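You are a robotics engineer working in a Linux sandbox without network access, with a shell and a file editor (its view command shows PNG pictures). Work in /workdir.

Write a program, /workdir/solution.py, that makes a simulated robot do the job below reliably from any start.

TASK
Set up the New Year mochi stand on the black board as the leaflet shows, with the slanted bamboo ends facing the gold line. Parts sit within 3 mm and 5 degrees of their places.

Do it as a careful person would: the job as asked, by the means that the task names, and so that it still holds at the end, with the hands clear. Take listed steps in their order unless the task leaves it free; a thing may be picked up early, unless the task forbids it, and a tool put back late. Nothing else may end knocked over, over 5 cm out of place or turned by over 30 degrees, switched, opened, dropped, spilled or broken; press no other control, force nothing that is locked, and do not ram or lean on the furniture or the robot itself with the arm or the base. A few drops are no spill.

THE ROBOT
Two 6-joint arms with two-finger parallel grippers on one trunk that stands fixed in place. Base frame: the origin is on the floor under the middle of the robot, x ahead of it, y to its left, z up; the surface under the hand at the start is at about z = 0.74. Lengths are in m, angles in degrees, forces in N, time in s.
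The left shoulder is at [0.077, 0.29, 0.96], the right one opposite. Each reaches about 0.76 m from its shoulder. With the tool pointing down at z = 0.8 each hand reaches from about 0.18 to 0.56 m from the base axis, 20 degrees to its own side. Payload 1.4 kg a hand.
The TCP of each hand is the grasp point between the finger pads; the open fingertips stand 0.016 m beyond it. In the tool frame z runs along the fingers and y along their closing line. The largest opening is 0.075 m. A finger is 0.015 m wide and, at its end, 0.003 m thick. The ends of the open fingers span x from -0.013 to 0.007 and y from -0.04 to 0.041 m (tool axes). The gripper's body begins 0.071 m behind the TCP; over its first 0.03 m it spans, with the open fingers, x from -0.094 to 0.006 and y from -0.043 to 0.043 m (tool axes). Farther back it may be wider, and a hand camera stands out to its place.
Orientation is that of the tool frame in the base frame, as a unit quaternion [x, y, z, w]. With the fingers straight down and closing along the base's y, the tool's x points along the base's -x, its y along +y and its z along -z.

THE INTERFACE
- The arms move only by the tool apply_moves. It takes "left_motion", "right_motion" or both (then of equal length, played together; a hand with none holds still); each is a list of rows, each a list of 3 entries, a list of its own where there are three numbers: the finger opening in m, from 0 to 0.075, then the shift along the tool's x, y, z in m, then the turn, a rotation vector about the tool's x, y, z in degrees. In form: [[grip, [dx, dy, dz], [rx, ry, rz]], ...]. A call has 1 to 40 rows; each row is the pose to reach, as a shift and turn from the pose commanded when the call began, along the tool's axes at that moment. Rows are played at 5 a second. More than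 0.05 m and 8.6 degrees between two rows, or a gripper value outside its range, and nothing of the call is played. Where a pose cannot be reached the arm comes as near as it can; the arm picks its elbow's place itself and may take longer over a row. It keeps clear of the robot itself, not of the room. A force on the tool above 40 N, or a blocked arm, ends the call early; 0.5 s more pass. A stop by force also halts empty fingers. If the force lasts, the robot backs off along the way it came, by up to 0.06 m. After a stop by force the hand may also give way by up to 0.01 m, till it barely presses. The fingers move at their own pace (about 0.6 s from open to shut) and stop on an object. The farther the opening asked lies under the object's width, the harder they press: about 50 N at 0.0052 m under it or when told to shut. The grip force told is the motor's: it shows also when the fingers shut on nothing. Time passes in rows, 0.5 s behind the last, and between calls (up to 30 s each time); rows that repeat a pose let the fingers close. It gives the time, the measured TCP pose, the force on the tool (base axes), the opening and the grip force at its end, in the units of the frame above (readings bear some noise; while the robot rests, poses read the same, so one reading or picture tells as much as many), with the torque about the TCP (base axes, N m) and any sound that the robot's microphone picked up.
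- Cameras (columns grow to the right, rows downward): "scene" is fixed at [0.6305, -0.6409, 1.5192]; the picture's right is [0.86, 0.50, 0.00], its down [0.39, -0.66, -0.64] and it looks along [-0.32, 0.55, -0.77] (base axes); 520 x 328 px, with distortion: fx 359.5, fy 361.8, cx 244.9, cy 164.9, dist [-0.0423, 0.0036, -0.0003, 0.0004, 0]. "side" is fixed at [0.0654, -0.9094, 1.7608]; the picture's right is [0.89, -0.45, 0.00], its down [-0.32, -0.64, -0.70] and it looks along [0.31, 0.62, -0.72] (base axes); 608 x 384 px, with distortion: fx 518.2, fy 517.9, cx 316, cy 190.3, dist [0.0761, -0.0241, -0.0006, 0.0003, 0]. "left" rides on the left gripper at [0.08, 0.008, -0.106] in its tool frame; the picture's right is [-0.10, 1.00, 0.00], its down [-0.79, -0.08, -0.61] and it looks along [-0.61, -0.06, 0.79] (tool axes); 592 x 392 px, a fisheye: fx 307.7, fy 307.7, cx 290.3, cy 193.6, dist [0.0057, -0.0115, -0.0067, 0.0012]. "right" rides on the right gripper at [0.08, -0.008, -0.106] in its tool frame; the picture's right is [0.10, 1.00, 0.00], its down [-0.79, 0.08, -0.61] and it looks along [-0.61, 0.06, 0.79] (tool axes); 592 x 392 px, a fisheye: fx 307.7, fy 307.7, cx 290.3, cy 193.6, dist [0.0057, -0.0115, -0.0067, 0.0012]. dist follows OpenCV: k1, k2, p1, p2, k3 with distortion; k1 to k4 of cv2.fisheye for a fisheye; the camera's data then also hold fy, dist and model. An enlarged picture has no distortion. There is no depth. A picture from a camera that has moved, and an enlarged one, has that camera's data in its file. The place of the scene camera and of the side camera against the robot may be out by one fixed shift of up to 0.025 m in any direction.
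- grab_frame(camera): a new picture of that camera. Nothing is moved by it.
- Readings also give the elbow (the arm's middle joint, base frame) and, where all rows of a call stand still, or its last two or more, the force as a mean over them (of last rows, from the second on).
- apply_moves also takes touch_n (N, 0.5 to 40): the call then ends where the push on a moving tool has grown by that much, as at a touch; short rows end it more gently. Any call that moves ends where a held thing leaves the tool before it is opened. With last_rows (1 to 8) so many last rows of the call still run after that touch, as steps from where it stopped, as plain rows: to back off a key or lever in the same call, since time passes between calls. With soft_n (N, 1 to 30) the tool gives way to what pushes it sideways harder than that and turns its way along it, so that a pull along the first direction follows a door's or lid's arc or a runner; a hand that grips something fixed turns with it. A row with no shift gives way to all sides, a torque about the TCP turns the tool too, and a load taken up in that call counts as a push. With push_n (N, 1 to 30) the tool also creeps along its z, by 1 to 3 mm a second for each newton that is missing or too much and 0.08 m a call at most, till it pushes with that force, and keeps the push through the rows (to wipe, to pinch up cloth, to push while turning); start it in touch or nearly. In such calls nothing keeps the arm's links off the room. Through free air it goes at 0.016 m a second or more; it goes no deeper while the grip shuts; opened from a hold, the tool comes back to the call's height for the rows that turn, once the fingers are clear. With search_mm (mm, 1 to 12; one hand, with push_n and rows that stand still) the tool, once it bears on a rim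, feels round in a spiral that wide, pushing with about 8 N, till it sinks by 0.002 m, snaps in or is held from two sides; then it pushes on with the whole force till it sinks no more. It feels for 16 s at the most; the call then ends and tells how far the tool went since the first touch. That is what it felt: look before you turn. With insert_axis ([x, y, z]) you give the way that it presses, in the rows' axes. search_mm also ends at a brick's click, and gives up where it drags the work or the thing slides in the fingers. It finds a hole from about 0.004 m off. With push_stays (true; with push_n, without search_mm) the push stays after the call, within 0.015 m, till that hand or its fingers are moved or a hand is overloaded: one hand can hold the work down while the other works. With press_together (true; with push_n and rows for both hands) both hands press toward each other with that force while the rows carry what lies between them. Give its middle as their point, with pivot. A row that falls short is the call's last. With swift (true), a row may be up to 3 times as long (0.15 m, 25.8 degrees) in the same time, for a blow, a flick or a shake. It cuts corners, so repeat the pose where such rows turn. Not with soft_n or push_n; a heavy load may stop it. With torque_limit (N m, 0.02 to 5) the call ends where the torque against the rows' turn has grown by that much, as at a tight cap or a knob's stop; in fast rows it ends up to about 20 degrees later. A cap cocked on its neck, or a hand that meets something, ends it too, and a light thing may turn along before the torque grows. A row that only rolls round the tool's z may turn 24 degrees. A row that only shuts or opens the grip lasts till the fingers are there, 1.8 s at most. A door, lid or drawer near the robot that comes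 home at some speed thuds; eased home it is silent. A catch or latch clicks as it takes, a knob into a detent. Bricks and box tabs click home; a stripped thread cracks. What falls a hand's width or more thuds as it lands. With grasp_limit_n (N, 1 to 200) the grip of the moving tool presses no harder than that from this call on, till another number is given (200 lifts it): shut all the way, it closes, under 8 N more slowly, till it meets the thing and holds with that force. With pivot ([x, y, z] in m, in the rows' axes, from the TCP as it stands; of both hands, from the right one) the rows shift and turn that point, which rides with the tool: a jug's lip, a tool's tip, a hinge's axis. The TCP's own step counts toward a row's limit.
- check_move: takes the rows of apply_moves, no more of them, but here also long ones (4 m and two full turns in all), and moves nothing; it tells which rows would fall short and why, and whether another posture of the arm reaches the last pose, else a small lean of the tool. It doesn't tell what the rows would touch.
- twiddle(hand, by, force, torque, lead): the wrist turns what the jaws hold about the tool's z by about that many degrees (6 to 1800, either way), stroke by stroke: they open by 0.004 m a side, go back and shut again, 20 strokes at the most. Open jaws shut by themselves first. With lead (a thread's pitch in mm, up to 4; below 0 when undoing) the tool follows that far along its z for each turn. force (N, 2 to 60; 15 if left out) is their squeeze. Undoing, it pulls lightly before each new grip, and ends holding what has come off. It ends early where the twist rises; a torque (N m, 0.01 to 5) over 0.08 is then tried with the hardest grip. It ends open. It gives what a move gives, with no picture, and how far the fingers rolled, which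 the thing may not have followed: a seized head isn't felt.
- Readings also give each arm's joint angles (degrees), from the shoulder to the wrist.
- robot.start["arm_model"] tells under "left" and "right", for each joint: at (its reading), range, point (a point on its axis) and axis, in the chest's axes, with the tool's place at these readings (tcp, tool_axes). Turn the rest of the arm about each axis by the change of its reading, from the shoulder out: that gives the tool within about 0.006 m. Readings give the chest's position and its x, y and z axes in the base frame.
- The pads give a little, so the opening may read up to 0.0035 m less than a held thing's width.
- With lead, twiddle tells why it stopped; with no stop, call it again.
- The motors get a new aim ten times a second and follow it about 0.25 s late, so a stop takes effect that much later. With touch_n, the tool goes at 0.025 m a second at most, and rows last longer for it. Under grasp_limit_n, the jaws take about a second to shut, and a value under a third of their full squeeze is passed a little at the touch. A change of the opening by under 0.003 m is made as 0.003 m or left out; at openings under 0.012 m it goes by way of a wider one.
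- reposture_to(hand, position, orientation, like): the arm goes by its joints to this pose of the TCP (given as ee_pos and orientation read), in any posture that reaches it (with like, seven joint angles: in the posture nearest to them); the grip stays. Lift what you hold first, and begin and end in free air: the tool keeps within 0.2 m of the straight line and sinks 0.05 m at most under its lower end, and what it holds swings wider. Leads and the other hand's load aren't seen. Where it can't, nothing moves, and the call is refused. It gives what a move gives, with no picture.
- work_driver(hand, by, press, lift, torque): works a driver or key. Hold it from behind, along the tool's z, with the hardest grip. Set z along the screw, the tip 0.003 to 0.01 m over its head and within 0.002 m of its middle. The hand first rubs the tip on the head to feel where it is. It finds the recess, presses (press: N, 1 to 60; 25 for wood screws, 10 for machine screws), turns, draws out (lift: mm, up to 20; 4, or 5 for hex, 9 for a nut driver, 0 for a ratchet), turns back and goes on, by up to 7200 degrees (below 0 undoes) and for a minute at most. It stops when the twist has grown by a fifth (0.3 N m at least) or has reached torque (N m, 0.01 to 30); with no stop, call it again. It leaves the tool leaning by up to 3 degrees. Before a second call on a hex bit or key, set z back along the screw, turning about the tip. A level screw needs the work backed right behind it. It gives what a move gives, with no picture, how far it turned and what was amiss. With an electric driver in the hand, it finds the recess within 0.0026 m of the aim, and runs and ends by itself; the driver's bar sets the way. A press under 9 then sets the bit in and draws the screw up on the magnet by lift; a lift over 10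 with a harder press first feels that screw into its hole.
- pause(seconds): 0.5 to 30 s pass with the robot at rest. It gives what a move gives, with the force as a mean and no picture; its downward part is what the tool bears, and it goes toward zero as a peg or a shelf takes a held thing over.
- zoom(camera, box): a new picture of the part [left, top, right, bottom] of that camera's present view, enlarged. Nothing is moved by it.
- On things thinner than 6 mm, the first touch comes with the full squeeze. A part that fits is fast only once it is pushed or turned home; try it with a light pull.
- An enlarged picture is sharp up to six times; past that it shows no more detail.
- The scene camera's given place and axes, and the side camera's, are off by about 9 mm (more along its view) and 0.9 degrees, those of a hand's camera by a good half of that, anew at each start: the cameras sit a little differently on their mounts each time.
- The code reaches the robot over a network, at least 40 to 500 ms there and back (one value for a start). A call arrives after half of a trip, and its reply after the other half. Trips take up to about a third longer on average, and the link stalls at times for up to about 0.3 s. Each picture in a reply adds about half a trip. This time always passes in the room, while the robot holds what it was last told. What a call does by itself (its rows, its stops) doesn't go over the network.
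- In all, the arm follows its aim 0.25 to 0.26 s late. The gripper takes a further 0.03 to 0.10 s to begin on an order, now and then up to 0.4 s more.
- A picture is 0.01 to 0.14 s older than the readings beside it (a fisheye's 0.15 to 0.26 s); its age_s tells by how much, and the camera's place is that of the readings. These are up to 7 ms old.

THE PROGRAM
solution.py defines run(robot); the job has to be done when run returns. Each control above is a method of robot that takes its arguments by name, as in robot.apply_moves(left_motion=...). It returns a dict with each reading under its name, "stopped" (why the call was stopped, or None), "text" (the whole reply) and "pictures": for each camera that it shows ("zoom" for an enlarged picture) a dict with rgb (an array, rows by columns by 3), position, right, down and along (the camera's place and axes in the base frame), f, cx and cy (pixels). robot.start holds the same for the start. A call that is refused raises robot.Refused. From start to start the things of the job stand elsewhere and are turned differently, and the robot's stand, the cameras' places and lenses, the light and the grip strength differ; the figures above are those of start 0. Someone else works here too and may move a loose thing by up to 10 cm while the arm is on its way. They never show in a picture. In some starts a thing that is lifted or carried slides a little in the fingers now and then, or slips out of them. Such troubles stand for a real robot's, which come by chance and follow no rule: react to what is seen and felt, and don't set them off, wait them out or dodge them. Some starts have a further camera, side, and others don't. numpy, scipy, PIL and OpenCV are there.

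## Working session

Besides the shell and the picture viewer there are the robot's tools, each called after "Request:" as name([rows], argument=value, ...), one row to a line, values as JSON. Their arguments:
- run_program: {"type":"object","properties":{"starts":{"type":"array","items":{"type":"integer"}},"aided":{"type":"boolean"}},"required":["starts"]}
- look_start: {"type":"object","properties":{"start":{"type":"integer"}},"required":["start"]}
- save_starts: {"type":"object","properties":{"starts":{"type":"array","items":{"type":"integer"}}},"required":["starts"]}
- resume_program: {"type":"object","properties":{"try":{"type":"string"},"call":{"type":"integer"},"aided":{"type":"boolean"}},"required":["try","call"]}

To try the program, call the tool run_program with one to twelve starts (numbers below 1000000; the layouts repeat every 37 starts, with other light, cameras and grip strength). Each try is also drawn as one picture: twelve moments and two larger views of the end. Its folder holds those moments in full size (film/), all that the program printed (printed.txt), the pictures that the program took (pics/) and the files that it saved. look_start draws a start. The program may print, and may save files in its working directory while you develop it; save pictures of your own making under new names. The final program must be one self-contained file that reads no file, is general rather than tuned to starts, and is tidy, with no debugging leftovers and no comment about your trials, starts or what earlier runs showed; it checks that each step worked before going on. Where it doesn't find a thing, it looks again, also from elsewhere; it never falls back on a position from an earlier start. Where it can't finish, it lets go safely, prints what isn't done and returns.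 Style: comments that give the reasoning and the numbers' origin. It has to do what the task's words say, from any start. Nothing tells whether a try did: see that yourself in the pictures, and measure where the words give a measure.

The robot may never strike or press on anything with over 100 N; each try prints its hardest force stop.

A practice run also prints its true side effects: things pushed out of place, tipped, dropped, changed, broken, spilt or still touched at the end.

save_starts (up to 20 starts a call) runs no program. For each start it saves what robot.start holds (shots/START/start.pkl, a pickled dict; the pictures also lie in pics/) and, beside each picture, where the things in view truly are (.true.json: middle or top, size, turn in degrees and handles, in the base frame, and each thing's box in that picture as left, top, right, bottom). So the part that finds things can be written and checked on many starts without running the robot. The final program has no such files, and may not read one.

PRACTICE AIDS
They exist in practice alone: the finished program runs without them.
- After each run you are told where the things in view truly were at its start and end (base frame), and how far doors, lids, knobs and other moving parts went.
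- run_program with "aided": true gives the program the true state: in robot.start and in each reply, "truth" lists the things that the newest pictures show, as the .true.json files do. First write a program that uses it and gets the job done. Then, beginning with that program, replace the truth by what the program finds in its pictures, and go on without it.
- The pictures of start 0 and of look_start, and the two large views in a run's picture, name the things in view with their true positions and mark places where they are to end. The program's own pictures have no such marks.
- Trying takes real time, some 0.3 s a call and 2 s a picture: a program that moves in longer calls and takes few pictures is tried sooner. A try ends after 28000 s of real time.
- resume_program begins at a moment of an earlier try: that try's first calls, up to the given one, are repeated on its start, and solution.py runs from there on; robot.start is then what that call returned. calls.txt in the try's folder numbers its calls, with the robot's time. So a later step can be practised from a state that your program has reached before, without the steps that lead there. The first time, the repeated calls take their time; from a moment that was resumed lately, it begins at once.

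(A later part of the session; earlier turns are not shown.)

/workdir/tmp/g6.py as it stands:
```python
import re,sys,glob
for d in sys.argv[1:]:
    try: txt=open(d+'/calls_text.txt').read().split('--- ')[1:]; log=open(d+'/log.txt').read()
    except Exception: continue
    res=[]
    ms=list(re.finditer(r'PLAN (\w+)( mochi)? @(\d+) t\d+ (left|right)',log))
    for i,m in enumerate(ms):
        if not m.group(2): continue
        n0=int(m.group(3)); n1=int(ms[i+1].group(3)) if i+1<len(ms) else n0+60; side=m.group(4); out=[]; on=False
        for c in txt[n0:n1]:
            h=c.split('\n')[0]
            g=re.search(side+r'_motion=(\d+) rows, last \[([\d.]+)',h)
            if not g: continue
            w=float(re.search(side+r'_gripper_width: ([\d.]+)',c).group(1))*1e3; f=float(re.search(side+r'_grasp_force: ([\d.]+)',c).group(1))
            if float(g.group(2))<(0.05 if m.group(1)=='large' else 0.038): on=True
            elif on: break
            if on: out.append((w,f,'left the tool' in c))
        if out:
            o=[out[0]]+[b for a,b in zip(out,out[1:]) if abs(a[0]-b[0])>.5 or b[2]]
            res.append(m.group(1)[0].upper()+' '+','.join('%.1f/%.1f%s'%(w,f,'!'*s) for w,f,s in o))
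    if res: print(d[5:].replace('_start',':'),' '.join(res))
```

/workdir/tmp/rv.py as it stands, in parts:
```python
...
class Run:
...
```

```bash
cd /workdir && cat > exp/g7.py <<'E'
def run(robot):
    f=open('log.txt','w')
    def g(o,rows=2,**k):
        r=robot.apply_moves(right_motion=[[o/1000,[0,0,0],[0,0,0]]]*rows,**k); return '%.1f/%.1f'%(r['right_gripper_width']*1000,r['right_grasp_force'])
    for i in range(30):
        print(g(57,2,grasp_limit_n=50),g(48,2,grasp_limit_n=2.5),g(34.5,10),g(0,1,grasp_limit_n=1),g(0,5),file=f,flush=True)
E
cp exp/g7.py solution.py; cut -c1-200 runs/038_start166/log.txt | grep -v "nudge\|  grip\|approach" | sed -n 1,12p;  cut -c1-200 runs/038_start166/log.txt | grep -v "nudge\|  grip\|approach" | sed -n '/PLAN large mochi @71/,/PLAN orange @290/p' | grep -v "board True"
```

```text
calibrated True [4, 4] 2 @20 t34
  find dish 8 q0.94 n427 (0.540 0.337 82) est-truth 0.7 0.4 z-0.1 yaw -0.3 lean 0.1/0
  find large mochi 8 q1.00 n79 (0.412 -0.183 -4) est-truth 1.6 0.5 z-3.4 yaw 0.0 lean 0.1/0
  find small mochi 8 q1.00 n60 (0.391 -0.031 1) est-truth 1.2 -1.0 z-2.4 yaw 0.0 lean 0.1/0
  find orange 8 q0.97 n157 (0.371 0.074 -131) est-truth 0.1 0.7 z-0.5 yaw 1.4 lean 0.1/0
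  find fan 8 q0.88 n316 (0.525 -0.195 -25) est-truth 1.5 -1.0 z-1.4 yaw 0.2 lean 0.3/1
  find posy 8 q0.84 n557 (0.413 0.391 10) est-truth 0.2 0.2 z0.0 yaw 0.1 lean 0.2/0
  find posy 8 q0.65 n468 (0.708 -0.255 69) est-truth -0.2 -1.5 z1.1 yaw -3.3 lean 0.1/0
  find pedestal 8 q0.92 n346 (0.387 0.170 45) est-truth 0.1 -0.6 z0.9 yaw -0.2 lean 0.1/0
PLAN pedestal @20 t34 left cost 0.2 30/40  > 29/49 goal [0.0, 0.0, 0.0] 
  measure pedestal @24 t55 q0.85 n286 [1.6 0.9 -1.7 | 0.2 0.1 -0.1] est-truth 1.7 0.2 z-0.8 yaw -0.3 lean 0.2/0
  measure pedestal @27 t59 q0.85 n263 [0.3 -0.6 0.5 | -0.3 -0.2 0.0] est-truth 1.9 -0.3 z-0.3 yaw -0.3 lean 0.2/0
PLAN large mochi @71 t124 right cost 1.1 29/51  > 29/48 goal [-0.0, 0.0, 52.0] 
  measure large mochi @75 t137 q0.92 n137 [-0.8 -1.2 3.1 | -0.1 -0.2 0.0] est-truth 0.7 -0.6 z-0.3 yaw 0.0 lean 0.2/0
  measure large mochi @78 t142 q0.99 n129 [0.8 -0.5 0.5 | -0.5 -0.0 -0.0] est-truth 1.5 -1.0 z0.2 yaw 0.0 lean 0.6/0
  measure large mochi @85 t154 q0.99 n86 [-1.6 -0.3 0.6 | -0.1 0.7 -0.0] est-truth -1.3 -0.5 z2.1 yaw 0.0 lean 1.8/1
  measure large mochi @88 t156 q0.84 n82 [-1.5 -0.3 0.5 | -0.2 0.6 -0.0] est-truth -2.0 0.3 z1.5 yaw 0.0 lean 0.5/1
  measure large mochi @96 t167 q0.97 n78 [-1.6 -0.2 0.6 | -0.4 1.2 -0.0] est-truth -1.7 -0.3 z1.9 yaw 0.0 lean 1.4/1
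  measure large mochi @99 t169 q0.99 n78 [-1.5 -0.1 0.6 | -0.4 1.1 -0.0] est-truth -1.3 -0.0 z1.4 yaw 0.0 lean 0.5/0
  SEATED [1.1 0.9 0.2 | -0.2 -0.2 1.6]
  measure large mochi @108 t182 q0.83 n138 [0.2 2.5 -0.3 | 0.3 -1.8 0.0] est-truth -0.9 0.2 z0.2 yaw 0.0 lean 1.8/0
  MISPLACED large mochi 0.78
PLAN large mochi @108 t182 left cost 0.9 31/49  > 29/46 goal [-0.0, 0.0, 52.0] 
  measure large mochi @112 t194 q0.89 n138 [0.2 0.2 -0.0 | -0.3 -0.4 -0.0] est-truth -0.7 0.4 z0.1 yaw 0.0 lean 2.2/0
  measure large mochi @115 t199 q0.91 n125 [0.6 -0.3 -0.1 | 0.0 1.4 0.0] est-truth 0.1 0.1 z0.1 yaw 0.0 lean 0.8/0
  measure large mochi @122 t208 q0.98 n81 [2.7 0.3 -1.2 | 0.1 -0.2 -0.0] est-truth 2.4 -0.4 z-0.2 yaw 0.0 lean 0.3/1
  SEATED [-0.5 0.1 2.9 | 0.3 -0.0 -0.8]
  measure large mochi @128 t216 q0.91 n138 [-3.7 0.1 -0.1 | 0.1 -0.1 0.0] est-truth -0.2 0.7 z0.4 yaw 0.0 lean 0.2/0
  MISPLACED large mochi 1.41
PLAN large mochi @128 t216 left cost 0.9 30/47  > 29/46 goal [-0.0, 0.0, 52.0] 
  measure large mochi @131 t220 q0.89 n138 [-0.2 0.0 -0.0 | 0.0 0.1 0.0] est-truth -0.3 0.7 z0.4 yaw 0.0 lean 0.2/0
  measure large mochi @134 t224 q0.96 n124 [0.1 -0.1 -0.1 | -0.1 0.1 0.0] est-truth -0.2 0.5 z0.2 yaw 0.0 lean 0.0/0
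  measure large mochi @141 t233 q0.96 n91 [2.8 0.2 -1.4 | 0.1 -1.3 -0.0] est-truth 2.7 -0.1 z-0.5 yaw 0.0 lean 0.8/1
  measure large mochi @144 t235 q0.97 n86 [2.8 0.2 -1.4 | 0.0 -1.3 -0.0] est-truth 1.7 -0.3 z0.2 yaw 0.0 lean 0.2/1
  SEATED [-0.2 0.5 2.5 | 0.1 0.3 0.0]
  measure large mochi @149 t243 q0.86 n138 [-0.9 0.4 -0.0 | -0.1 -0.0 0.0] est-truth -0.3 0.1 z0.5 yaw 0.0 lean 0.1/0
  MISPLACED large mochi 0.57
PLAN small mochi @149 t243 left cost 0.8 29/66  > 29/51 goal [-1.0, 1.0, 76.0] 
  measure small mochi @152 t247 q0.92 n106 [-0.9 1.4 2.7 | 0.1 -0.3 0.0] est-truth 0.2 0.5 z0.3 yaw 0.0 lean 0.3/0
  measure small mochi @155 t252 q0.98 n92 [-0.7 -0.6 -0.1 | -0.0 0.3 -0.0] est-truth -0.4 -0.1 z0.2 yaw 0.0 lean 0.0/0
  measure small mochi @164 t267 q0.98 n45 [1.3 -0.4 -0.7 | 1.2 -0.9 0.0] est-truth -0.2 -0.1 z0.0 yaw 0.0 lean 1.9/2
  SEATED [0.0 -0.2 2.6 | 0.3 -0.3 -0.8]
  measure small mochi @170 t276 q1.00 n66 [5.0 -6.5 -4.4 | -1.8 -2.6 -0.0] est-truth 4.8 -3.7 z-3.6 yaw 0.0 lean 3.2/0
  MISPLACED small mochi 2.91
PLAN small mochi @170 t276 left cost 0.6 33/52  > 29/51 goal [-1.0, 1.0, 76.0] 
  measure small mochi @173 t280 q0.96 n67 [-1.5 -0.3 0.6 | 0.5 -0.5 0.0] est-truth 3.2 -4.1 z-3.0 yaw 0.0 lean 3.5/0
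  measure small mochi @176 t284 q1.00 n73 [-0.5 0.5 1.5 | -0.0 0.3 -0.0] est-truth 2.8 -3.6 z-1.5 yaw 0.0 lean 3.2/0
  measure small mochi @183 t294 q0.99 n58 [-1.2 1.0 1.0 | 0.6 2.7 -0.0] est-truth 1.0 -0.4 z1.3 yaw 0.0 lean 3.2/4
  SEATED [0.3 -0.4 5.2 | 0.3 -0.3 -0.8]
  measure small mochi @192 t308 q0.99 n70 [1.4 0.6 -3.5 | 0.4 -2.7 -0.0] est-truth 4.2 -2.6 z-2.7 yaw 0.0 lean 2.7/0
  MISPLACED small mochi 0.77
PLAN small mochi @192 t308 left cost 0.6 32/47  > 29/50 goal [-1.0, 1.0, 76.0] 
  measure small mochi @195 t312 q0.86 n68 [2.6 2.7 -1.0 | -0.3 -0.2 -0.0] est-truth 6.8 0.1 z-3.7 yaw 0.0 lean 2.9/0
  measure small mochi @198 t316 q0.89 n74 [-0.8 -0.2 1.7 | -0.5 -0.2 -0.0] est-truth 6.0 -0.0 z-2.0 yaw 0.0 lean 3.1/0
  measure small mochi @207 t330 q0.99 n54 [-1.0 0.8 1.3 | 0.2 1.6 0.0] est-truth 2.3 -1.4 z0.4 yaw 0.0 lean 1.6/3
  SEATED [-0.0 -0.4 3.7 | 0.0 -0.3 0.2]
  measure small mochi @214 t340 q0.93 n74 [-0.2 4.2 -4.2 | -2.9 -1.0 -0.0] est-truth 4.0 -2.8 z-3.4 yaw 0.0 lean 3.0/0
  MISPLACED small mochi 1.91
PLAN small mochi @214 t340 left cost 0.6 32/53  > 29/50 goal [-1.0, 1.0, 76.0] 
  measure small mochi @217 t344 q0.96 n67 [-0.2 -2.0 -0.5 | 0.3 -0.9 0.0] est-truth 3.6 -4.8 z-3.9 yaw 0.0 lean 3.2/0
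  measure small mochi @220 t348 q0.97 n69 [-1.1 0.6 2.0 | 0.2 -0.2 0.0] est-truth 2.5 -4.3 z-1.9 yaw 0.0 lean 3.1/0
  measure small mochi @229 t360 q1.00 n60 [-1.7 0.9 0.7 | 0.7 0.8 -0.0] est-truth 2.7 -2.1 z0.1 yaw 0.0 lean 1.3/3
  SEATED [0.2 -0.1 4.7 | -0.2 -0.4 0.1]
  measure small mochi @235 t369 q0.96 n69 [0.2 -0.5 -4.2 | -0.8 -2.3 -0.0] est-truth 4.1 -2.8 z-3.4 yaw 0.0 lean 2.4/0
  MISPLACED small mochi 0.77
PLAN small mochi @235 t369 left cost 0.6 32/55  > 29/50 goal [-1.0, 1.0, 76.0] 
  measure small mochi @238 t373 q0.96 n68 [1.3 -0.6 0.3 | -0.2 -0.4 -0.0] est-truth 5.3 -3.4 z-3.2 yaw 0.0 lean 2.9/0
  measure small mochi @241 t377 q0.97 n71 [-1.3 0.4 1.2 | -0.2 -0.0 -0.0] est-truth 4.0 -2.9 z-1.9 yaw 0.0 lean 3.0/0
  measure small mochi @248 t387 q0.97 n59 [-0.2 0.3 1.2 | 0.1 0.8 0.0] est-truth 2.5 -1.1 z0.2 yaw 0.0 lean 1.1/3
  SEATED [-0.2 0.3 1.4 | 0.1 0.1 -0.2]
  measure small mochi @253 t394 q0.97 n69 [0.8 -1.5 -4.2 | -0.7 -2.0 0.0] est-truth 3.8 -2.9 z-3.4 yaw 0.0 lean 2.2/0
  MISPLACED small mochi 1.01
PLAN small mochi @253 t394 left cost 0.6 32/55  > 29/50 goal [-1.0, 1.0, 76.0] 
  measure small mochi @256 t397 q0.97 n64 [1.0 -0.7 -0.4 | -0.1 -0.4 0.0] est-truth 4.7 -3.6 z-3.8 yaw 0.0 lean 2.5/0
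  measure small mochi @259 t401 q0.99 n71 [-1.0 0.8 2.2 | -0.2 -0.1 -0.0] est-truth 3.7 -2.7 z-1.7 yaw 0.0 lean 2.7/0
  measure small mochi @266 t410 q0.97 n60 [-1.3 1.1 0.4 | 2.5 0.5 -0.0] est-truth 1.2 -1.0 z0.9 yaw 0.0 lean 2.9/3
  SEATED [0.7 -0.0 3.3 | 0.1 -0.1 -0.1]
  measure small mochi @271 t418 q0.97 n72 [-0.6 -3.6 -4.1 | -0.1 -2.4 -0.0] est-truth 4.3 -3.0 z-3.3 yaw 0.0 lean 2.4/0
  MISPLACED small mochi 1.52
PLAN small mochi @271 t418 left cost 0.6 30/44  > 29/50 goal [-1.0, 1.0, 76.0] 
  measure small mochi @274 t422 q0.97 n74 [-3.1 0.4 1.5 | -0.1 -0.6 -0.0] est-truth 1.1 -2.5 z-1.8 yaw 0.0 lean 3.1/0
  measure small mochi @277 t426 q0.93 n77 [0.0 -0.1 0.7 | -0.1 0.4 -0.0] est-truth 1.2 -2.6 z-1.1 yaw 0.0 lean 2.7/0
  measure small mochi @284 t436 q0.97 n52 [0.2 -0.1 -0.2 | -0.3 0.6 -0.0] est-truth 1.7 -1.6 z0.6 yaw 0.0 lean 0.8/2
  SEATED [0.4 -0.2 1.9 | 0.2 -0.3 -0.3]
  measure small mochi @290 t445 q0.95 n73 [-0.1 -1.0 -2.6 | 2.0 -2.6 0.0] est-truth 2.7 -1.7 z-1.8 yaw 0.0 lean 3.3/0
  MISPLACED small mochi 0.73
PLAN orange @290 t445 left cost 0.7 40/27  > 40/39 goal [-0.0, -0.0, 94.0] 
```

Request:
resume_program(try="038_start160", call=129)

```text
start 160: the program ran to its end; ended at 511 s after 150 calls; force stops 0; side effects: ny small broken; ny small is still touched; picture: runs/039_start160/film.png
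truly, at the start (base frame, m): wooden pedestal middle [0.359, 0.047, 0.764], turned 40.0 degrees; offering dish middle [0.554, 0.356, 0.753], turned -167.0 degrees; large round mochi middle [0.463, -0.175, 0.751], turned -19.0 degrees; small round mochi middle [0.312, -0.164, 0.749], turned 180.0 degrees; little orange middle [0.325, -0.056, 0.752], turned 128.0 degrees; paper fan middle [0.584, -0.202, 0.827], turned -83.0 degrees; bamboo posy middle [0.434, 0.392, 0.791], turned -144.0 degrees; bamboo posy middle [0.458, -0.29, 0.791], turned -165.0 degrees; lacquer board middle [0.508, 0.055, 0.756], turned -90.0 degrees; stone holder middle [0.586, -0.202, 0.757], turned -83.0 degrees; mochi stand leaflet middle [0.752, 0.038, 0.873], turned -92.0 degrees
truly, at the end (base frame, m): wooden pedestal middle [0.502, 0.055, 0.786], turned 90.0 degrees; offering dish middle [0.502, 0.056, 0.815], turned 90.0 degrees; large round mochi middle [0.503, 0.055, 0.825], turned 14.0 degrees; small round mochi middle [0.38, -0.211, 0.749], turned 176.0 degrees; little orange middle [0.325, -0.056, 0.752], turned 128.0 degrees; paper fan middle [0.584, -0.202, 0.827], turned -83.0 degrees; bamboo posy middle [0.434, 0.392, 0.791], turned -144.0 degrees; bamboo posy middle [0.458, -0.29, 0.791], turned -165.0 degrees; stone holder middle [0.586, -0.202, 0.757], turned -83.0 degrees; lacquer board middle [0.508, 0.055, 0.756], turned -90.0 degrees; thumb nut middle [0.402, 0.685, 0.749], turned 90.0 degrees; teacup lid middle [0.37, -0.59, 0.755], turned 90.0 degrees; wooden pusher middle [0.492, 0.665, 0.768], turned 90.0 degrees; thumb nut middle [0.402, 0.765, 0.749], turned 90.0 degrees; wooden pusher middle [0.492, 0.75, 0.768], turned 90.0 degrees; mochi stand leaflet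 middle [0.752, 0.038, 0.873], turned -92.0 degrees
```

```bash
cd /workdir; cat runs/039_start160/log.txt; cut -c1-200 runs/038_start166/log.txt | grep -v "nudge\|  grip\|approach" | sed -n '/PLAN orange @290/,$p' | grep -v "board True" | cut -c1-160 | head -70
```

```text
57.1/0.0 47.0/0.0 36.8/3.0 36.8/2.9 36.8/3.0
56.8/0.1 46.7/0.1 36.0/4.5 36.0/3.8 36.0/4.0
57.1/0.1 47.0/0.1 36.0/3.7 36.0/3.9 36.0/3.6
57.1/0.1 47.0/0.1 33.1/2.2 33.3/3.6 33.3/3.9
57.4/0.0 48.4/0.1 35.1/2.2 35.1/1.9 35.1/2.6
57.1/0.0 47.8/0.0 34.5/2.4 34.5/2.8 34.5/2.9
56.5/0.0 46.7/0.1 35.4/15.0 35.1/2.1 35.1/2.3
57.1/0.1 47.0/0.1 33.1/4.2 33.1/4.3 33.1/4.5
57.1/0.1 47.3/0.0 34.8/3.1 34.8/3.0 34.8/2.4
56.8/0.1 47.8/0.1 34.8/0.1 32.5/1.9 32.5/2.2
56.5/0.1 46.7/0.1 34.2/1.2 34.2/1.7 34.2/1.5
57.1/0.2 47.3/0.0 34.5/1.1 34.5/1.4 34.5/1.1
57.4/0.0 47.6/0.0 33.6/5.3 27.3/11.3 27.5/5.8
56.5/0.1 46.7/0.0 33.9/0.2 33.9/0.0 27.3/19.0
56.5/0.0 46.7/0.1 33.6/0.9 33.6/0.6 33.6/1.0
56.8/0.0 46.7/0.1 33.9/0.7 33.9/0.7 33.9/0.2
56.8/0.1 47.0/0.1 33.9/0.7 33.9/0.5 31.6/1.5
56.5/0.0 47.6/0.1 35.4/0.0 31.9/1.1 31.9/1.8
56.8/0.0 47.6/0.1 34.8/0.0 31.0/2.1 31.0/2.1
57.1/0.0 48.4/0.0 35.1/0.0 31.6/1.2 31.6/1.5
56.5/0.0 46.7/0.0 33.6/0.2 33.6/0.7 33.6/0.0
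56.8/0.1 46.7/0.2 34.8/0.7 27.5/15.5 28.1/5.4
57.1/0.0 47.3/0.1 35.4/0.0 32.5/1.4 32.5/1.4
56.5/0.1 46.7/0.0 33.6/0.5 33.6/0.6 33.6/1.0
56.8/0.1 46.7/0.1 33.9/0.9 33.9/0.5 33.9/0.4
56.8/0.1 47.0/0.0 34.8/0.1 28.1/9.5 27.5/5.3
56.8/0.0 46.7/0.0 33.9/0.8 33.9/1.1 33.1/0.8
57.1/0.1 47.0/0.1 34.8/0.2 29.6/2.9 29.6/3.4
56.5/0.1 46.7/0.1 33.6/0.7 33.6/0.6 33.6/0.3
56.8/0.0 46.7/0.0 33.9/0.4 33.9/0.7 33.9/0.7
PLAN orange @290 t445 left cost 0.7 40/27  > 40/39 goal [-0.0, -0.0, 94.0] 
  measure orange @293 t450 q0.92 n133 [1.3 0.2 -1.1 | 0.1 0.3 -2.2] est-truth 1.5 0.9 z-1.6 yaw -0.8 lean 0.4/0
  measure orange @296 t454 q0.81 n122 [0.6 -0.1 -0.1 | -0.6 -0.2 -0.0] est-truth 2.1 0.9 z-1.7 yaw -0.8 lean 0.5/0
  measure orange @302 t469 q0.70 n66 [0.2 -0.2 0.1 | -0.8 -0.5 -1.0] est-truth -0.7 -0.4 z-0.4 yaw -1.0 lean 0.7/1
  SEATED [0.4 -0.7 3.9 | 0.1 -0.2 0.1]
  measure orange @310 t480 q0.82 n132 [2.6 -1.0 -0.3 | -0.3 -0.6 -0.0] est-truth -0.0 -0.1 z-0.7 yaw -1.0 lean 0.7/0
  MISPLACED orange 1.00
PLAN orange @310 t480 left cost 0.4 30/46  > 29/45 goal [-0.0, -0.0, 94.0] 
  measure orange @313 t483 q0.84 n132 [0.7 0.1 -0.3 | -0.0 -0.0 1.5] est-truth 0.7 -0.1 z-1.0 yaw 0.5 lean 0.7/0
  measure orange @316 t488 q0.89 n131 [-0.4 -0.1 0.2 | 0.0 -0.1 -0.1] est-truth 0.2 -0.2 z-0.8 yaw 0.4 lean 0.8/0
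  measure orange @323 t499 q0.73 n76 [0.8 -0.3 -0.2 | -1.5 0.8 0.4] est-truth 0.7 0.6 z-1.1 yaw 0.2 lean 1.7/1
  SEATED [0.6 -0.1 1.5 | 0.5 -0.2 -0.9]
  measure orange @329 t508 q0.87 n135 [0.2 0.5 -0.3 | -0.2 -0.1 -1.3] est-truth -0.2 0.3 z-0.7 yaw -0.3 lean 0.2/0
  MISPLACED orange 0.32
PLAN fan @329 t508 right cost 1.2 69/24  > 70/21 goal [66.0, 0.0, -16.0] 
  measure fan @333 t518 q0.56 n269 [-3.1 2.4 -2.3 | 0.0 0.3 2.0] est-truth -1.2 1.4 z-3.7 yaw 2.2 lean 0.1/1
  measure fan @336 t523 q0.50 n369 [-0.4 0.3 0.9 | -0.4 -0.0 -1.0] est-truth -1.6 2.3 z-2.8 yaw 1.1 lean 0.5/1
  watch @341 t541 left face 0.90
  measure fan @345 t541 q0.89 n272 [1.4 -3.1 5.0 | -0.0 -0.9 0.5] est-truth -0.4 0.3 z1.1 yaw -0.4 lean 1.3/1
  measure fan @350 t544 q0.89 n264 [2.8 2.0 1.1 | 0.4 -1.8 0.5] est-truth -0.2 0.2 z1.4 yaw -0.6 lean 0.7/1
  over [-4.3 0.1 20.9 | 0.2 0.7 0.4]
  press @352 t552 [-1.9 -0.9 14.3 | -0.2 0.6 -0.3]
  stir @353 t557 [-3.3 -0.3 10.3 | -0.1 0.5 0.1]
  press @354 t560 [-1.7 -0.3 -1.0 | -0.1 0.3 0.4]
  measure fan @358 t560 q0.97 n230 [-0.4 -0.3 0.4 | 0.0 0.2 0.3] est-truth 0.1 0.6 z1.0 yaw -0.0 lean 0.3/1
  SEATED [-0.3 0.2 0.2 | -0.3 0.3 1.0]
TROUBLE @360 t563 the way leads out of the arm's reach
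PLAN fan @361 t565 left cost 1.0 70/21  > 70/21 goal [66.0, 0.0, -16.0] 
  measure fan @365 t577 q0.63 n249 [-1.0 0.9 -2.3 | -0.1 -1.8 -2.1] est-truth 0.6 1.2 z-1.5 yaw -2.1 lean 1.8/3
  measure fan @368 t582 q0.66 n303 [2.0 -0.5 1.6 | -0.0 -1.3 1.7] est-truth 0.7 0.6 z0.1 yaw -0.4 lean 3.1/3
  watch @375 t601 right face 0.90
  measure fan @379 t601 q0.89 n289 [0.2 -0.2 0.7 | -0.0 -0.1 -0.5] est-truth 0.1 0.5 z1.6 yaw -0.0 lean 0.9/1
  measure fan @384 t605 q0.84 n289 [0.0 0.1 0.0 | 0.0 -0.0 -0.4] est-truth -0.3 0.8 z0.8 yaw -1.3 lean 0.3/0
  over [1.8 1.3 26.9 | 0.4 -0.5 0.3]
  press @386 t613 [1.0 1.0 8.6 | 0.1 -0.2 0.3]
  press @387 t615 [-0.0 0.7 0.3 | -0.2 0.1 -0.1]
  measure fan @391 t615 q0.91 n244 [-0.1 0.1 0.0 | -0.1 0.0 -0.1] est-truth -0.1 -0.1 z0.9 yaw -1.3 lean 0.4/0
  SEATED [0.4 -0.1 0.1 | -0.3 -0.2 -0.4]
  measure fan @398 t622 q0.86 n487 [0.8 0.3 -0.2 | -0.2 3.0 0.1] est-truth 0.9 0.2 z0.6 yaw 0.1 lean 3.0/3
  MISPLACED fan 1.41
NOTE steady
  board False q1.00 n52 seen [2.7 -1.4 0.3 | -0.0 0.1 0.0] drift [0.0 0.0 0.0 | 0.0 0.0 0.0]
  measure fan @402 t630 q0.70 n233 [0.3 -0.7 0.9 | 0.1 1.1 -0.2] est-truth 2.7 -0.7 z1.4 yaw -0.0 lean 4.1/3
  measure fan @405 t636 q0.73 n270 [-0.9 -0.8 -0.6 | 0.3 -1.2 -0.3] est-truth 0.1 -1.8 z0.8 yaw -0.3 lean 2.9/3
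  watch @406 t641 right face 0.92
  measure fan @412 t645 q0.77 n397 [0.1 0.8 -0.3 | -0.5 0.0 0.2] est-truth 0.2 0.7 z0.5 yaw -0.1 lean 2.9/3
  measure fan @417 t649 q0.78 n385 [-0.2 0.2 -0.0 | 0.1 0.2 -0.3] est-truth 0.3 0.8 z0.5 yaw -0.4 lean 3.0/3
  measure fan @422 t652 q0.90 n274 [0.2 0.0 0.0 | 0.1 -0.2 -0.1] est-truth 0.2 0.7 z0.5 yaw -0.5 lean 2.8/3
  measure fan @427 t656 q0.90 n259 [0.2 0.1 0.0 | 0.0 -0.8 0.2] est-truth 0.3 -0.2 z0.5 yaw -0.3 lean 2.0/2
  measure fan @432 t659 q0.88 n268 [-0.1 0.0 -0.0 | 0.0 -1.0 -0.2] est-truth 0.8 -0.2 z0.5 yaw -0.5 lean 1.0/1
  measure fan @437 t662 q0.86 n274 [0.1 -0.2 0.1 | -0.1 -0.8 0.5] est-truth -0.2 -0.2 z0.6 yaw -1.0 lean 0.4/1
  measure fan @444 t670 q0.81 n447 [0.1 0.5 -0.1 | 0.1 2.1 0.8] est-truth 0.7 0.2 z0.5 yaw -0.2 lean 2.3/2
  MISPLACED fan 1.08
NOTE steady
  measure fan @448 t678 q0.72 n235 [-1.0 -1.0 -0.4 | 0.2 0.1 0.1] est-truth -0.2 -1.1 z0.1 yaw -0.0 lean 2.4/2
  measure fan @451 t683 q0.80 n295 [0.8 -0.1 0.5 | -0.0 -0.3 -0.0] est-truth 0.1 -1.2 z0.6 yaw -0.0 lean 2.1/2
  watch @452 t688 right face 0.92
  measure fan @458 t692 q0.86 n319 [0.1 0.4 0.0 | -0.4 -0.1 -0.3] est-truth 0.1 -0.3 z0.6 yaw -0.4 lean 2.0/2
  measure fan @463 t695 q0.91 n257 [0.0 0.3 -0.0 | 0.1 -0.0 0.2] est-truth 0.2 -0.1 z0.5 yaw -0.2 lean 2.0/2
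  measure fan @468 t698 q0.91 n255 [-0.1 0.1 0.0 | 0.0 -0.9 -0.0] est-truth -0.1 -0.1 z0.5 yaw -0.2 lean 1.2/1
  measure fan @473 t701 q0.89 n276 [0.2 0.1 -0.2 | 0.1 -1.8 0.7] est-truth -0.5 -0.1 z0.4 yaw -0.5 lean 0.7/0
  measure fan @480 t709 q0.79 n440 [-0.5 0.1 0.1 | 0.1 -0.1 0.0] est-truth -0.1 0.9 z0.5 yaw -0.5 lean 0.8/1
  MISPLACED fan 0.38
PLAN posy @480 t709 left cost 0.6 40/43  > 40/61 goal [-0.0, 98.0, -6.0] 
  measure posy @484 t719 q0.79 n512 [2.1 2.8 0.3 | 0.1 -0.3 -0.3] est-truth 2.1 2.9 z0.4 yaw -0.1 lean 0.5/0
  measure posy @487 t726 q0.79 n391 [-1.1 -0.2 -0.7 | -0.5 -0.1 -0.2] est-truth 1.0 3.1 z-0.4 yaw -0.4 lean 0.6/0
  measure posy @492 t734 q0.78 n300 [0.7 -0.7 -0.3 | -0.5 -0.5 0.1] est-truth -0.4 1.0 z1.4 yaw -0.5 lean 0.4/1
  measure posy @495 t736 q0.76 n298 [0.2 -0.3 -0.2 | 0.4 0.0 0.1] est-truth -0.3 0.1 z1.1 yaw -0.1 lean 1.0/2
  measure posy @498 t738 q0.80 n297 [-0.2 0.2 0.3 | -0.4 -0.1 0.1] est-truth -0.5 0.7 z0.5 yaw 0.1 lean 1.1/1
  press @504 t751 [-0.0 0.7 0.5 | 0.5 -0.1 0.1]
```

View /workdir/runs/038_start166/film.png

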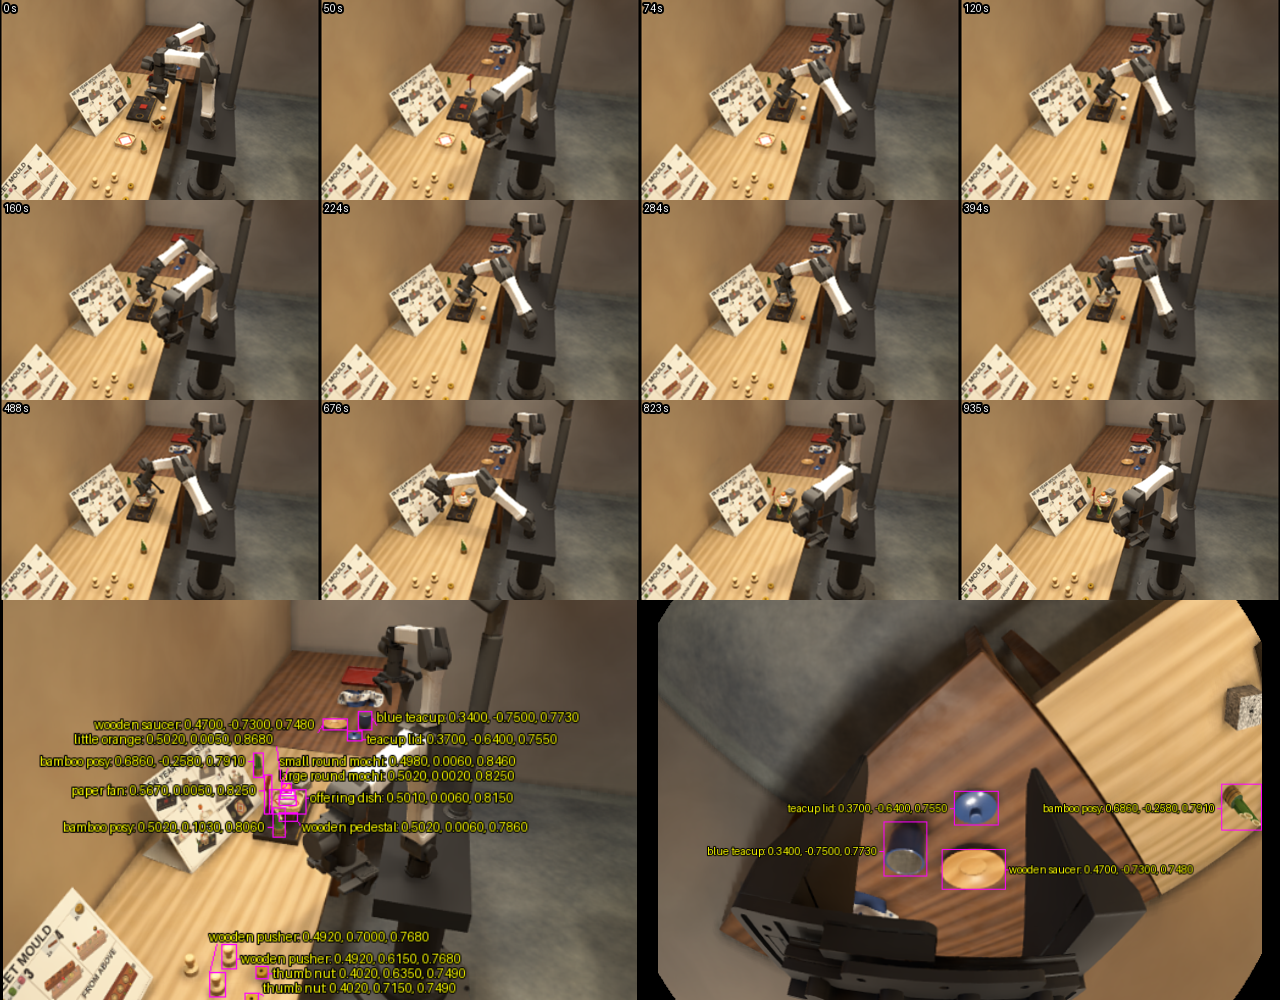

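```bash
cd /workdir && grep -n -A8 "def feels_load" bak/src_ctx12/30_arm.py; grep -n -A22 "def move" bak/src_ctx12/90_job.py | head -30; export PYTHONPATH=$PYTHONPATH:/workdir/tmp; python3 tmp/g6.py runs/02[2-8]_start* | cut -c1-200 | tail -42; cat tmp/rv.py
```

```text
186:    def feels_load(self):
187-        """Empty fingers shut all the way, where the thinnest part reads 2 mm, or rest at their opening with under 0.7 N."""
188-        return self.width > 1.2 * MM and (self.squeeze > 1 or 0 < self.grip < self.width - 2 * MM)
189-
190-    def relax(self):
191-        """Stops pressing, so that the hand doesn't start forward and drag its load as the fingers open."""
192-        self.way = np.zeros(6)
193-        return self.play([self.aim_for(self.joints(), self.way)] * 3)
194-
33:    def move(self, arm, motion, *arguments):
34-        """Runs a motion. A soft load that settles in the grip is taken for a lost one; if it is still there, the motion goes on."""
35-        for _ in range(3):
36-            stopped = motion(*arguments)
37-            self.scene.carry_loads()
38-            if stopped and "left the tool" in stopped:
39-                arm.await_fingers()
40-            for hand in self.arms:
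41-                if hand.load and not hand.feels_load():
42-                    raise Lost(hand.load, "has slipped out of the fingers")
43-                if hand.load and abs(hand.width - hand.closed_to) > 5 * MM:
44-                    self.find_load(hand)
45-                    raise Trouble(f"the {hand.load.name} has slid far in the fingers")
46-            if not stopped:
47-                return
48-            if "left the tool" not in stopped:
49-                break
50-        raise Trouble(f"the {arm.side} arm: {stopped}")
51-
52-    def go(self, arm, *tools):
53-        """Goes to the first of these poses to which there is a clear way."""
54-        def travel():
55-            way = next(filter(None, (self.scene.way(arm, arm.joints_for(T)) for T in tools)), None)
022:7 L 51.7/2.2 L 50.2/2.3 S 39.0/3.6 S 39.3/1.9
022:8 L 49.6/11.9,47.7/3.5 S 40.5/2.4,23.4/0.2!,6.7/0.0,0.0/2.6 S 36.7/2.8
022:9 L 51.5/1.1,47.4/4.8 S 37.4/3.3
023:0 L 51.7/2.0,48.3/3.5 S 37.9/2.5
023:16 L 49.7/5.9,49.0/2.7 S 37.4/2.8
023:18 L 49.8/14.2,47.2/4.0 S 37.2/2.6
023:2 L 50.7/1.4,34.4/0.0!,16.2/0.0,0.0/24.4 L 51.2/2.1 S 49.6/2.4,39.8/7.6,38.6/2.4
023:3 L 49.0/9.6,47.2/3.5 L 47.2/3.2 L 50.0/2.5 S 35.3/3.7
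023:5 L 49.8/5.3 S 35.6/3.8
023:8 L 50.9/7.7,50.2/2.2 S 41.4/2.0,37.4/5.0
023:9 L 50.9/1.6 L 51.8/1.8,47.0/5.2 S 36.2/4.5
024:1 L 51.5/10.1,49.9/2.8 S 41.1/1.8,36.7/3.8 S 36.9/2.9
024:10 L 50.5/1.7 S 39.2/2.7,21.7/0.1!,2.8/0.0,0.0/41.8 S 36.6/2.4 S 39.1/1.4
024:11 L 50.4/1.1,40.6/12.4,38.4/7.1
024:12 L 49.9/12.4,46.0/4.2 S 37.4/3.0
024:4 L 49.8/4.3 S 38.0/2.0 S 37.8/2.7
024:5 L 50.5/8.5,49.5/3.5 S 38.0/1.9
024:7 L 50.4/2.2,41.6/8.6,39.0/6.3 S 38.5/2.2 S 36.4/2.4 S 36.9/1.9,33.3/6.3 S 33.3/5.5 S 33.3/5.6
025:37 L 50.2/0.7,48.8/1.2! L 50.4/3.9,54.8/0.0!,48.8/1.5 S 39.6/3.9,36.6/0.2! S 43.6/4.3,36.2/0.7
025:38 L 51.0/10.3,48.5/4.1! L 47.8/3.5! L 47.0/4.2! S 37.1/5.5 S 38.7/3.1,31.5/5.8!,36.5/0.8 S 36.5/1.4 S 35.0/3.5! S 35.0/4.2
025:40 L 49.5/4.0,48.8/3.4! L 48.3/2.8! L 49.0/5.1 S 36.7/0.1!
025:44 L 48.4/8.6,47.6/4.5! L 49.5/3.1,49.9/1.5!,48.4/0.2! S 36.3/4.3! S 36.3/2.9! S 37.1/5.1
025:47 L 50.0/4.6,48.5/0.6! L 48.5/1.2!,48.5/1.4! S 36.2/4.4! S 37.0/4.2 S 36.7/5.1,36.5/4.9!
025:48 L 48.3/3.6,48.3/3.1! L 51.5/5.0,48.0/5.2! L 49.9/11.4,48.6/4.6! S 36.8/2.7 S 37.4/3.8,36.8/0.1! S 35.2/5.1! S 35.2/4.4
026:74 L 51.5/2.2,50.2/2.3 S 39.2/2.3
026:75 L 50.8/2.3 S 39.8/2.2
026:77 L 49.8/2.9 S 37.2/2.6
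026:81 L 53.4/1.3 S 38.3/3.7
026:84 S 40.0/2.6
026:85 L 48.7/2.3!
027:111 L 50.5/3.1 S 38.2/2.1
027:112 L 49.4/1.6 S 42.5/2.2
027:114 L 50.9/2.5 S 37.4/0.0!
027:118 S 40.6/1.8
027:121 L 52.4/2.0 S 34.4/4.9
027:122 L 51.3/2.3 S 36.6/2.2
028:111 S 36.0/5.6,35.7/4.7! L 49.5/3.4
028:112 S 36.5/5.5,36.2/5.1! L 47.8/4.9!
028:114 S 35.7/3.0! L 47.6/5.7!
028:118 S 35.1/3.9!,36.9/2.6 L 47.3/3.3!,49.7/0.7
028:121 S 37.6/3.2! L 49.8/3.2
028:122 S 34.5/4.0! L 46.7/3.8!
import sys; sys.path.insert(0,'/workdir/tmp'); sys.path.insert(0,'/workdir')
from dev import *
_SC={}
class Run:
    def __init__(s,name):
        s.V,st=pickle.load(open(f'/workdir/runs/{name}/views.pkl','rb')); s.stub=Stub(st)
        s.arms=[Arm(s.stub,x) for x in('left','right')]; s.sc=Scene(s.arms); s.eyes=Eyes(s.stub,s.sc); s.by={v['n']:v for v in s.V}
    def view(s,n):
        d=s.by[n]; a=s.arms[d['side']=='right']; o=a.other; sc=s.sc
        a.q,a.aim,a.width,a.errors,a.drift=d['q'],d['q']+d['lag'],d['opening'],d['errors'],d['drift']; o.q,o.aim,o.width,o.errors=d['other']; o.drift=np.eye(4)
        for t,T in zip((sc.board,sc.leaflet,sc.holder,*sc.parts),d['poses']): t.pose=T
        return s.eyes.update([HandView(d['pic'],a)])[0]
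    def part(s,name): return [p for p in s.sc.parts if p.name==name][0]
    def img(s,n,names=(),scale=1):
        v=s.view(n); im=draw(v,[(t.shape,t.pose) for t in s.sc.things() if t.name in names],scale,1); cv2.putText(im,str(n),(5,20),0,.6,(0,255,0),2); return im
TN={'pedestal':('wooden pedestal',0),'dish':('offering dish',0),'large mochi':('large round mochi',0),'small mochi':('small round mochi',0),'orange':('little orange',90),'fan':('paper fan',90),'posy':('bamboo posy',90)}
def truth(R,n,part):
    """true pose (upright) of the part in the scene frame of view n"""
    B=[t for v in R.V for t in v['truth'] or [] if t['name']=='lacquer board'][0]; B=standing(B['centre'][0]-.006,B['centre'][1],.762)
    G=R.sc.board.pose@inv(B); c=[t for t in R.by[n]['truth'] if t['name']==TN[part.name][0]]
    if not c: return None
    t=min(c,key=lambda t:np.linalg.norm(apply(G,np.array(t['centre']))-part.pose[:3,3]))
    return G@standing(*t['centre'][:2],t['centre'][2]-t['size'][2]/2 if t.get('tilt',0) else t['foot_top_z'][0],(t['yaw']+TN[part.name][1])*DEG)
```

```bash
cd /workdir && export PYTHONPATH=$PYTHONPATH:/workdir/tmp; cat > tmp/i1.py <<'E'
from rv import *
R=Run('038_start166')
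print([ (v['n'],v['side'],v['pic']['rgb'].shape) for v in R.V if 160<v['n']<200])
E
python3 tmp/i1.py; ls runs/038_start166/pics | sed -n 60,90p | tr '\n' ' '; cat src/80_eyes.py
```

```text
[(163, 'left', (392, 592, 3)), (164, 'left', (592, 592, 3)), (169, 'left', (392, 592, 3)), (170, 'left', (592, 592, 3)), (172, 'left', (392, 592, 3)), (173, 'left', (592, 592, 3)), (175, 'left', (392, 592, 3)), (176, 'left', (592, 592, 3)), (182, 'left', (392, 592, 3)), (183, 'left', (592, 592, 3)), (191, 'left', (392, 592, 3)), (192, 'left', (592, 592, 3)), (194, 'left', (392, 592, 3)), (195, 'left', (592, 592, 3)), (197, 'left', (392, 592, 3)), (198, 'left', (592, 592, 3))]
073_zoom.png 081_left.json 081_left.png 082_zoom.json 082_zoom.png 086_left.json 086_left.png 087_zoom.json 087_zoom.png 091_right.json 091_right.png 092_zoom.json 092_zoom.png 095_right.json 095_right.png 096_zoom.json 096_zoom.png 103_right.json 103_right.png 104_zoom.json 104_zoom.png 106_right.json 106_right.png 107_zoom.json 107_zoom.png 115_right.json 115_right.png 116_zoom.json 116_zoom.png 119_right.json 119_right.png 

# ---------------------------------------------------------------- looking

BOARD_Z = TABLE_Z + 0.022
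BENCH = (0.22, -0.62), (0.82, 0.62)  # corners of the stretch of table where the job's things may be
GOOD = 0.6  # right fits have a quality of 0.7 to 1, wrong ones seldom over 0.5


class HandView(View):
    """A hand camera's picture, kept with the arm's readings so that it can be placed anew after a calibration."""

    def __init__(self, picture, arm):
        super().__init__(picture, None)
        self.arm, self.q, self.lag, self.opening = arm, arm.q, arm.aim - arm.q, arm.width
        self.other_arm = arm_bodies(arm.other, arm.other.joints(), arm.other.width, [LINK_RADIUS] * 3)

    def tool(self):
        return self.arm.tool(self.q + self.arm.slack(self.q, self.lag, self.arm.errors))


class Eyes:
    """Finds the things in the hand cameras' pictures. The fixed cameras are too far off and miss parts of the table."""

    def __init__(self, robot, scene):
        self.robot, self.scene = robot, scene
        self.calibration = Calibration(scene.arms)

    def update(self, views):
        """Places the views, and what may hide things in them, by what is now known."""
        for view in views:
            view.camera = view.tool() @ view.arm.seat()
            view.screens = [(None, *body, 2 * MM) for body in hand_bodies(view.tool(), view.opening)[:-1]]
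            view.screens += [(thing.shape, thing.pose, thing.shape.solids, 1.5 * MM) for thing in self.scene.things()]
            view.screens += [(None, *body, 5 * MM) for body in view.other_arm]
        return views

    def whole(self, arm):
        return self.update([HandView(self.robot.grab_frame(camera=arm.side)["pictures"][arm.side], arm)])[0]

    def close_up(self, view, points):
        """An enlarged picture round these points; it shows finer detail than the whole one."""
        uv, size = view.project(points), np.array(view.rgb.shape[1::-1])
        half = min(max(0.6 * np.ptp(uv, axis=0).max(), 50), size[1] / 2 - 1)
        middle = np.clip((uv.min(0) + uv.max(0)) / 2, half, size - half)
        reply = self.robot.zoom(camera=view.arm.side, box=[int(c) for c in (*(middle - half), *(middle + half))])
        return self.update([HandView(reply["pictures"]["zoom"], view.arm)])[0]

    def calibrate(self, views):
        """From the first pictures: each camera's seat on its hand, the board's place and the arms' errors."""
        board = self.scene.board
        for arm in self.scene.arms:
            own = [view for view in views if view.arm is arm]
            for view in own:
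                view.camera, view.screens = arm.seat(), []
            found = climb(own, fingers_shape(), np.eye(4), spread(5, 5, 0.5, 0.5))
            if found.quality > GOOD and not arm.load:
                self.calibration.tips[arm] = apply(inv(arm.seat()) @ found.pose, FINGERTIPS)
        # At first a camera's direction is off by up to 7 degrees, so each view is searched by itself.
        for rough in True, False:
            self.calibration.records, seen = {arm: [] for arm in self.scene.arms}, []
            for view in self.update(views):
                if rough:
                    spots = self.spots(view, board.patch, BOARD_Z + board.patch.height * MM)
                    guesses = [standing(x, y, BOARD_Z, yaw * DEG) for yaw in (0, -15, 15, -30, 30) for x, y, _ in spots]
                for T in guesses if rough else [board.pose]:
                    found = climb([view], board.shape, T, spread(10, 12, 3.5, 3.5) if rough else spread(3, 3, 1, 1))
                    if found.quality > 0.8 and found.count > 150:
                        self.calibration.add(view, found)
                        seen.append(found.pose)
                        break
            if not all(self.calibration.records.values()):
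                return False
            board.pose = self.calibration.solve(standing(*seen[0][:2, 3], BOARD_Z, yaw_of(seen[0])))
        return True

    @staticmethod
    def spots(view, patch, level):
        P = patches(view, patch, level)
        return P[np.all((P[:, :2] > BENCH[0]) & (P[:, :2] < BENCH[1]), 1)]

    def find_leaflet(self, views, last_look):
        """It stands behind the board, 0.2 to 0.3 m from the red block. It matters only as something to keep off,
        so if it doesn't show even at the last look, the hands keep off the nearest of these places."""
        leaflet, board = self.scene.leaflet, self.scene.board
        fits = [climb(self.update(views), leaflet.shape, board.pose @ standing(0.24, y, TABLE_Z - BOARD_Z), spread(25, 3, 1, 5))
                for y in (0, -0.07, 0.07)]
        found = max(fits, key=lambda f: f.quality)
        if found.quality > 0.45:
            leaflet.pose = standing(*found.pose[:2, 3], TABLE_Z, yaw_of(found.pose))
        elif last_look:
            leaflet.pose = board.pose @ standing(0.2, 0, TABLE_Z - BOARD_Z)

    def leads(self, part, view, last):
        """Stacks of poses worth trying for a part, one for each patch of its colour. At first it stands on the table,
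        the fan facing the robot in its holder. A lost one may lie in any way, on the board or on the stack too; and as
        its patch may not stand out there, a grid round the place where it was last, and its own places, are tried as well."""
        scene, is_fan = self.scene, part is self.scene.fan
        stacks = [IN_HOLDER @ pose(turn(2, np.arange(-60, 61, 30) * DEG)) if is_fan else part.rests(0)]
        levels, others = [TABLE_Z], scene.bodies([part, scene.holder] if is_fan else [part])
        if part.lost:
            stacks += [part.rests(lean) for lean in part.leans]
            levels += [BOARD_Z + other.places[0, 2, 3] for other in scene.parts[:5]]
        for rests, level in itertools.product(stacks, levels):
            feet = self.spots(view, part.patch, level + apply(rests[0], part.patch.height * MM * UP)[2])
            if last is not None and rests is stacks[0]:
                feet = np.vstack([feet, last + np.mgrid[-2:3, -2:3, :1].reshape(3, -1).T * 0.015])
            for x, y, _ in feet:
                below, above = distances(np.array([[(x, y, level + z)] for z in (-2 * MM, 12 * MM)]), 0, others).min(1)
                if below < 6 * MM < above and (last is None or np.hypot(x - last[0], y - last[1]) < 0.2):
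                    yield standing(x, y, level) @ rests
        if part.lost:
            yield from (T @ part.rests(0) for T in scene.free_places(part)[::part.turns])

    def find(self, part, views, last=None):
        """The best fit of a part to any lead in these views, or None."""
        tries = [(np.linalg.norm(guesses[0, :3, 3] - view.eye), view, guesses)
                 for view in self.update(views) for guesses in self.leads(part, view, last)]
        best, merit = None, GOOD - 0.25
        for distance, view, guesses in sorted(tries, key=lambda attempt: attempt[0]):
            handicap = 0.3 * distance  # far off, even a wrong shape comes within a pixel
            if 0.95 - handicap > merit:
                lean, pivot = 7 if part.lost else 0.7, pose(p=apply(guesses[0], part.patch.height * MM * UP))
                fits = [fit([view], part.shape, T, spread_about(T, pivot, (6, 6, 1.5), (lean, lean, 12))) for T in guesses]
                T = max(fits, key=sureness).pose
                found = fit([view], part.shape, T, spread_about(T, pivot, (4, 4, 1), (lean / 2, lean / 2, 8)))
                if sureness(found) - handicap > merit:
                    best, merit = found, sureness(found) - handicap
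        return best

    def see_board(self, view):
        """Learns from the board in this view and makes the arm's pose agree with it. Tells whether the board showed.
        The pedestal and the dish hide much of it, so once they sit in their places their own edges count with it."""
        arm, board = view.arm, self.scene.board
        riders = [(part.shape, inv(board.pose) @ part.pose) for part in self.scene.parts[:2] if part.done]
        found = climb([view], board.shape, board.pose, spread(3, 3, 0.7, 0.7), riders)
        if found.quality < GOOD or found.count < 60:
            return False
        if riders:  # they sit only within a millimetre of where they are thought to be, so the board has the last word
            alone = fit([view], board.shape, found.pose, spread(1, 1, 0.3, 0.3))
            found = alone if alone.quality > 0.7 and alone.count > 100 else found
        in_camera = inv(view.camera) @ found.pose
        if found.quality > 0.8 and found.count > 200:
            self.calibration.add(view, found)
            change = self.calibration.solve(board.pose) @ inv(board.pose)
            for thing in self.scene.things():
                thing.pose = change @ thing.pose
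        arm.drift = np.eye(4)
        arm.drift = board.pose @ inv(view.tool() @ arm.seat() @ in_camera)
        self.update([view])
        return True

    def measure(self, part, views, spread, guesses=None):
        """Fits a part near its known pose, or the best of some guesses, in enlarged pictures. None if it isn't there."""
        guesses = [part.pose] if guesses is None else guesses
        closes = [self.close_up(view, np.vstack([apply(T, part.box) for T in guesses])) for view in views]
        riders = [(self.scene.holder.shape, inv(IN_HOLDER))] if part is self.scene.fan and self.scene.in_holder() else []
        fits = [climb(closes, part.shape, T, spread, riders) for T in guesses]
        found = fit(closes, part.shape, max(fits, key=sureness).pose, spread / 2, riders)
        if found.quality <= GOOD - 0.1:
            return None
        return self.scene.footed(found.pose) if part is self.scene.fan else part.alike(found.pose, part.pose)


def sureness(found):
    """A fit's quality, less an allowance for chance where only a part of the thing shows."""
    return found.quality - 0.4 * (1 - found.share)
```

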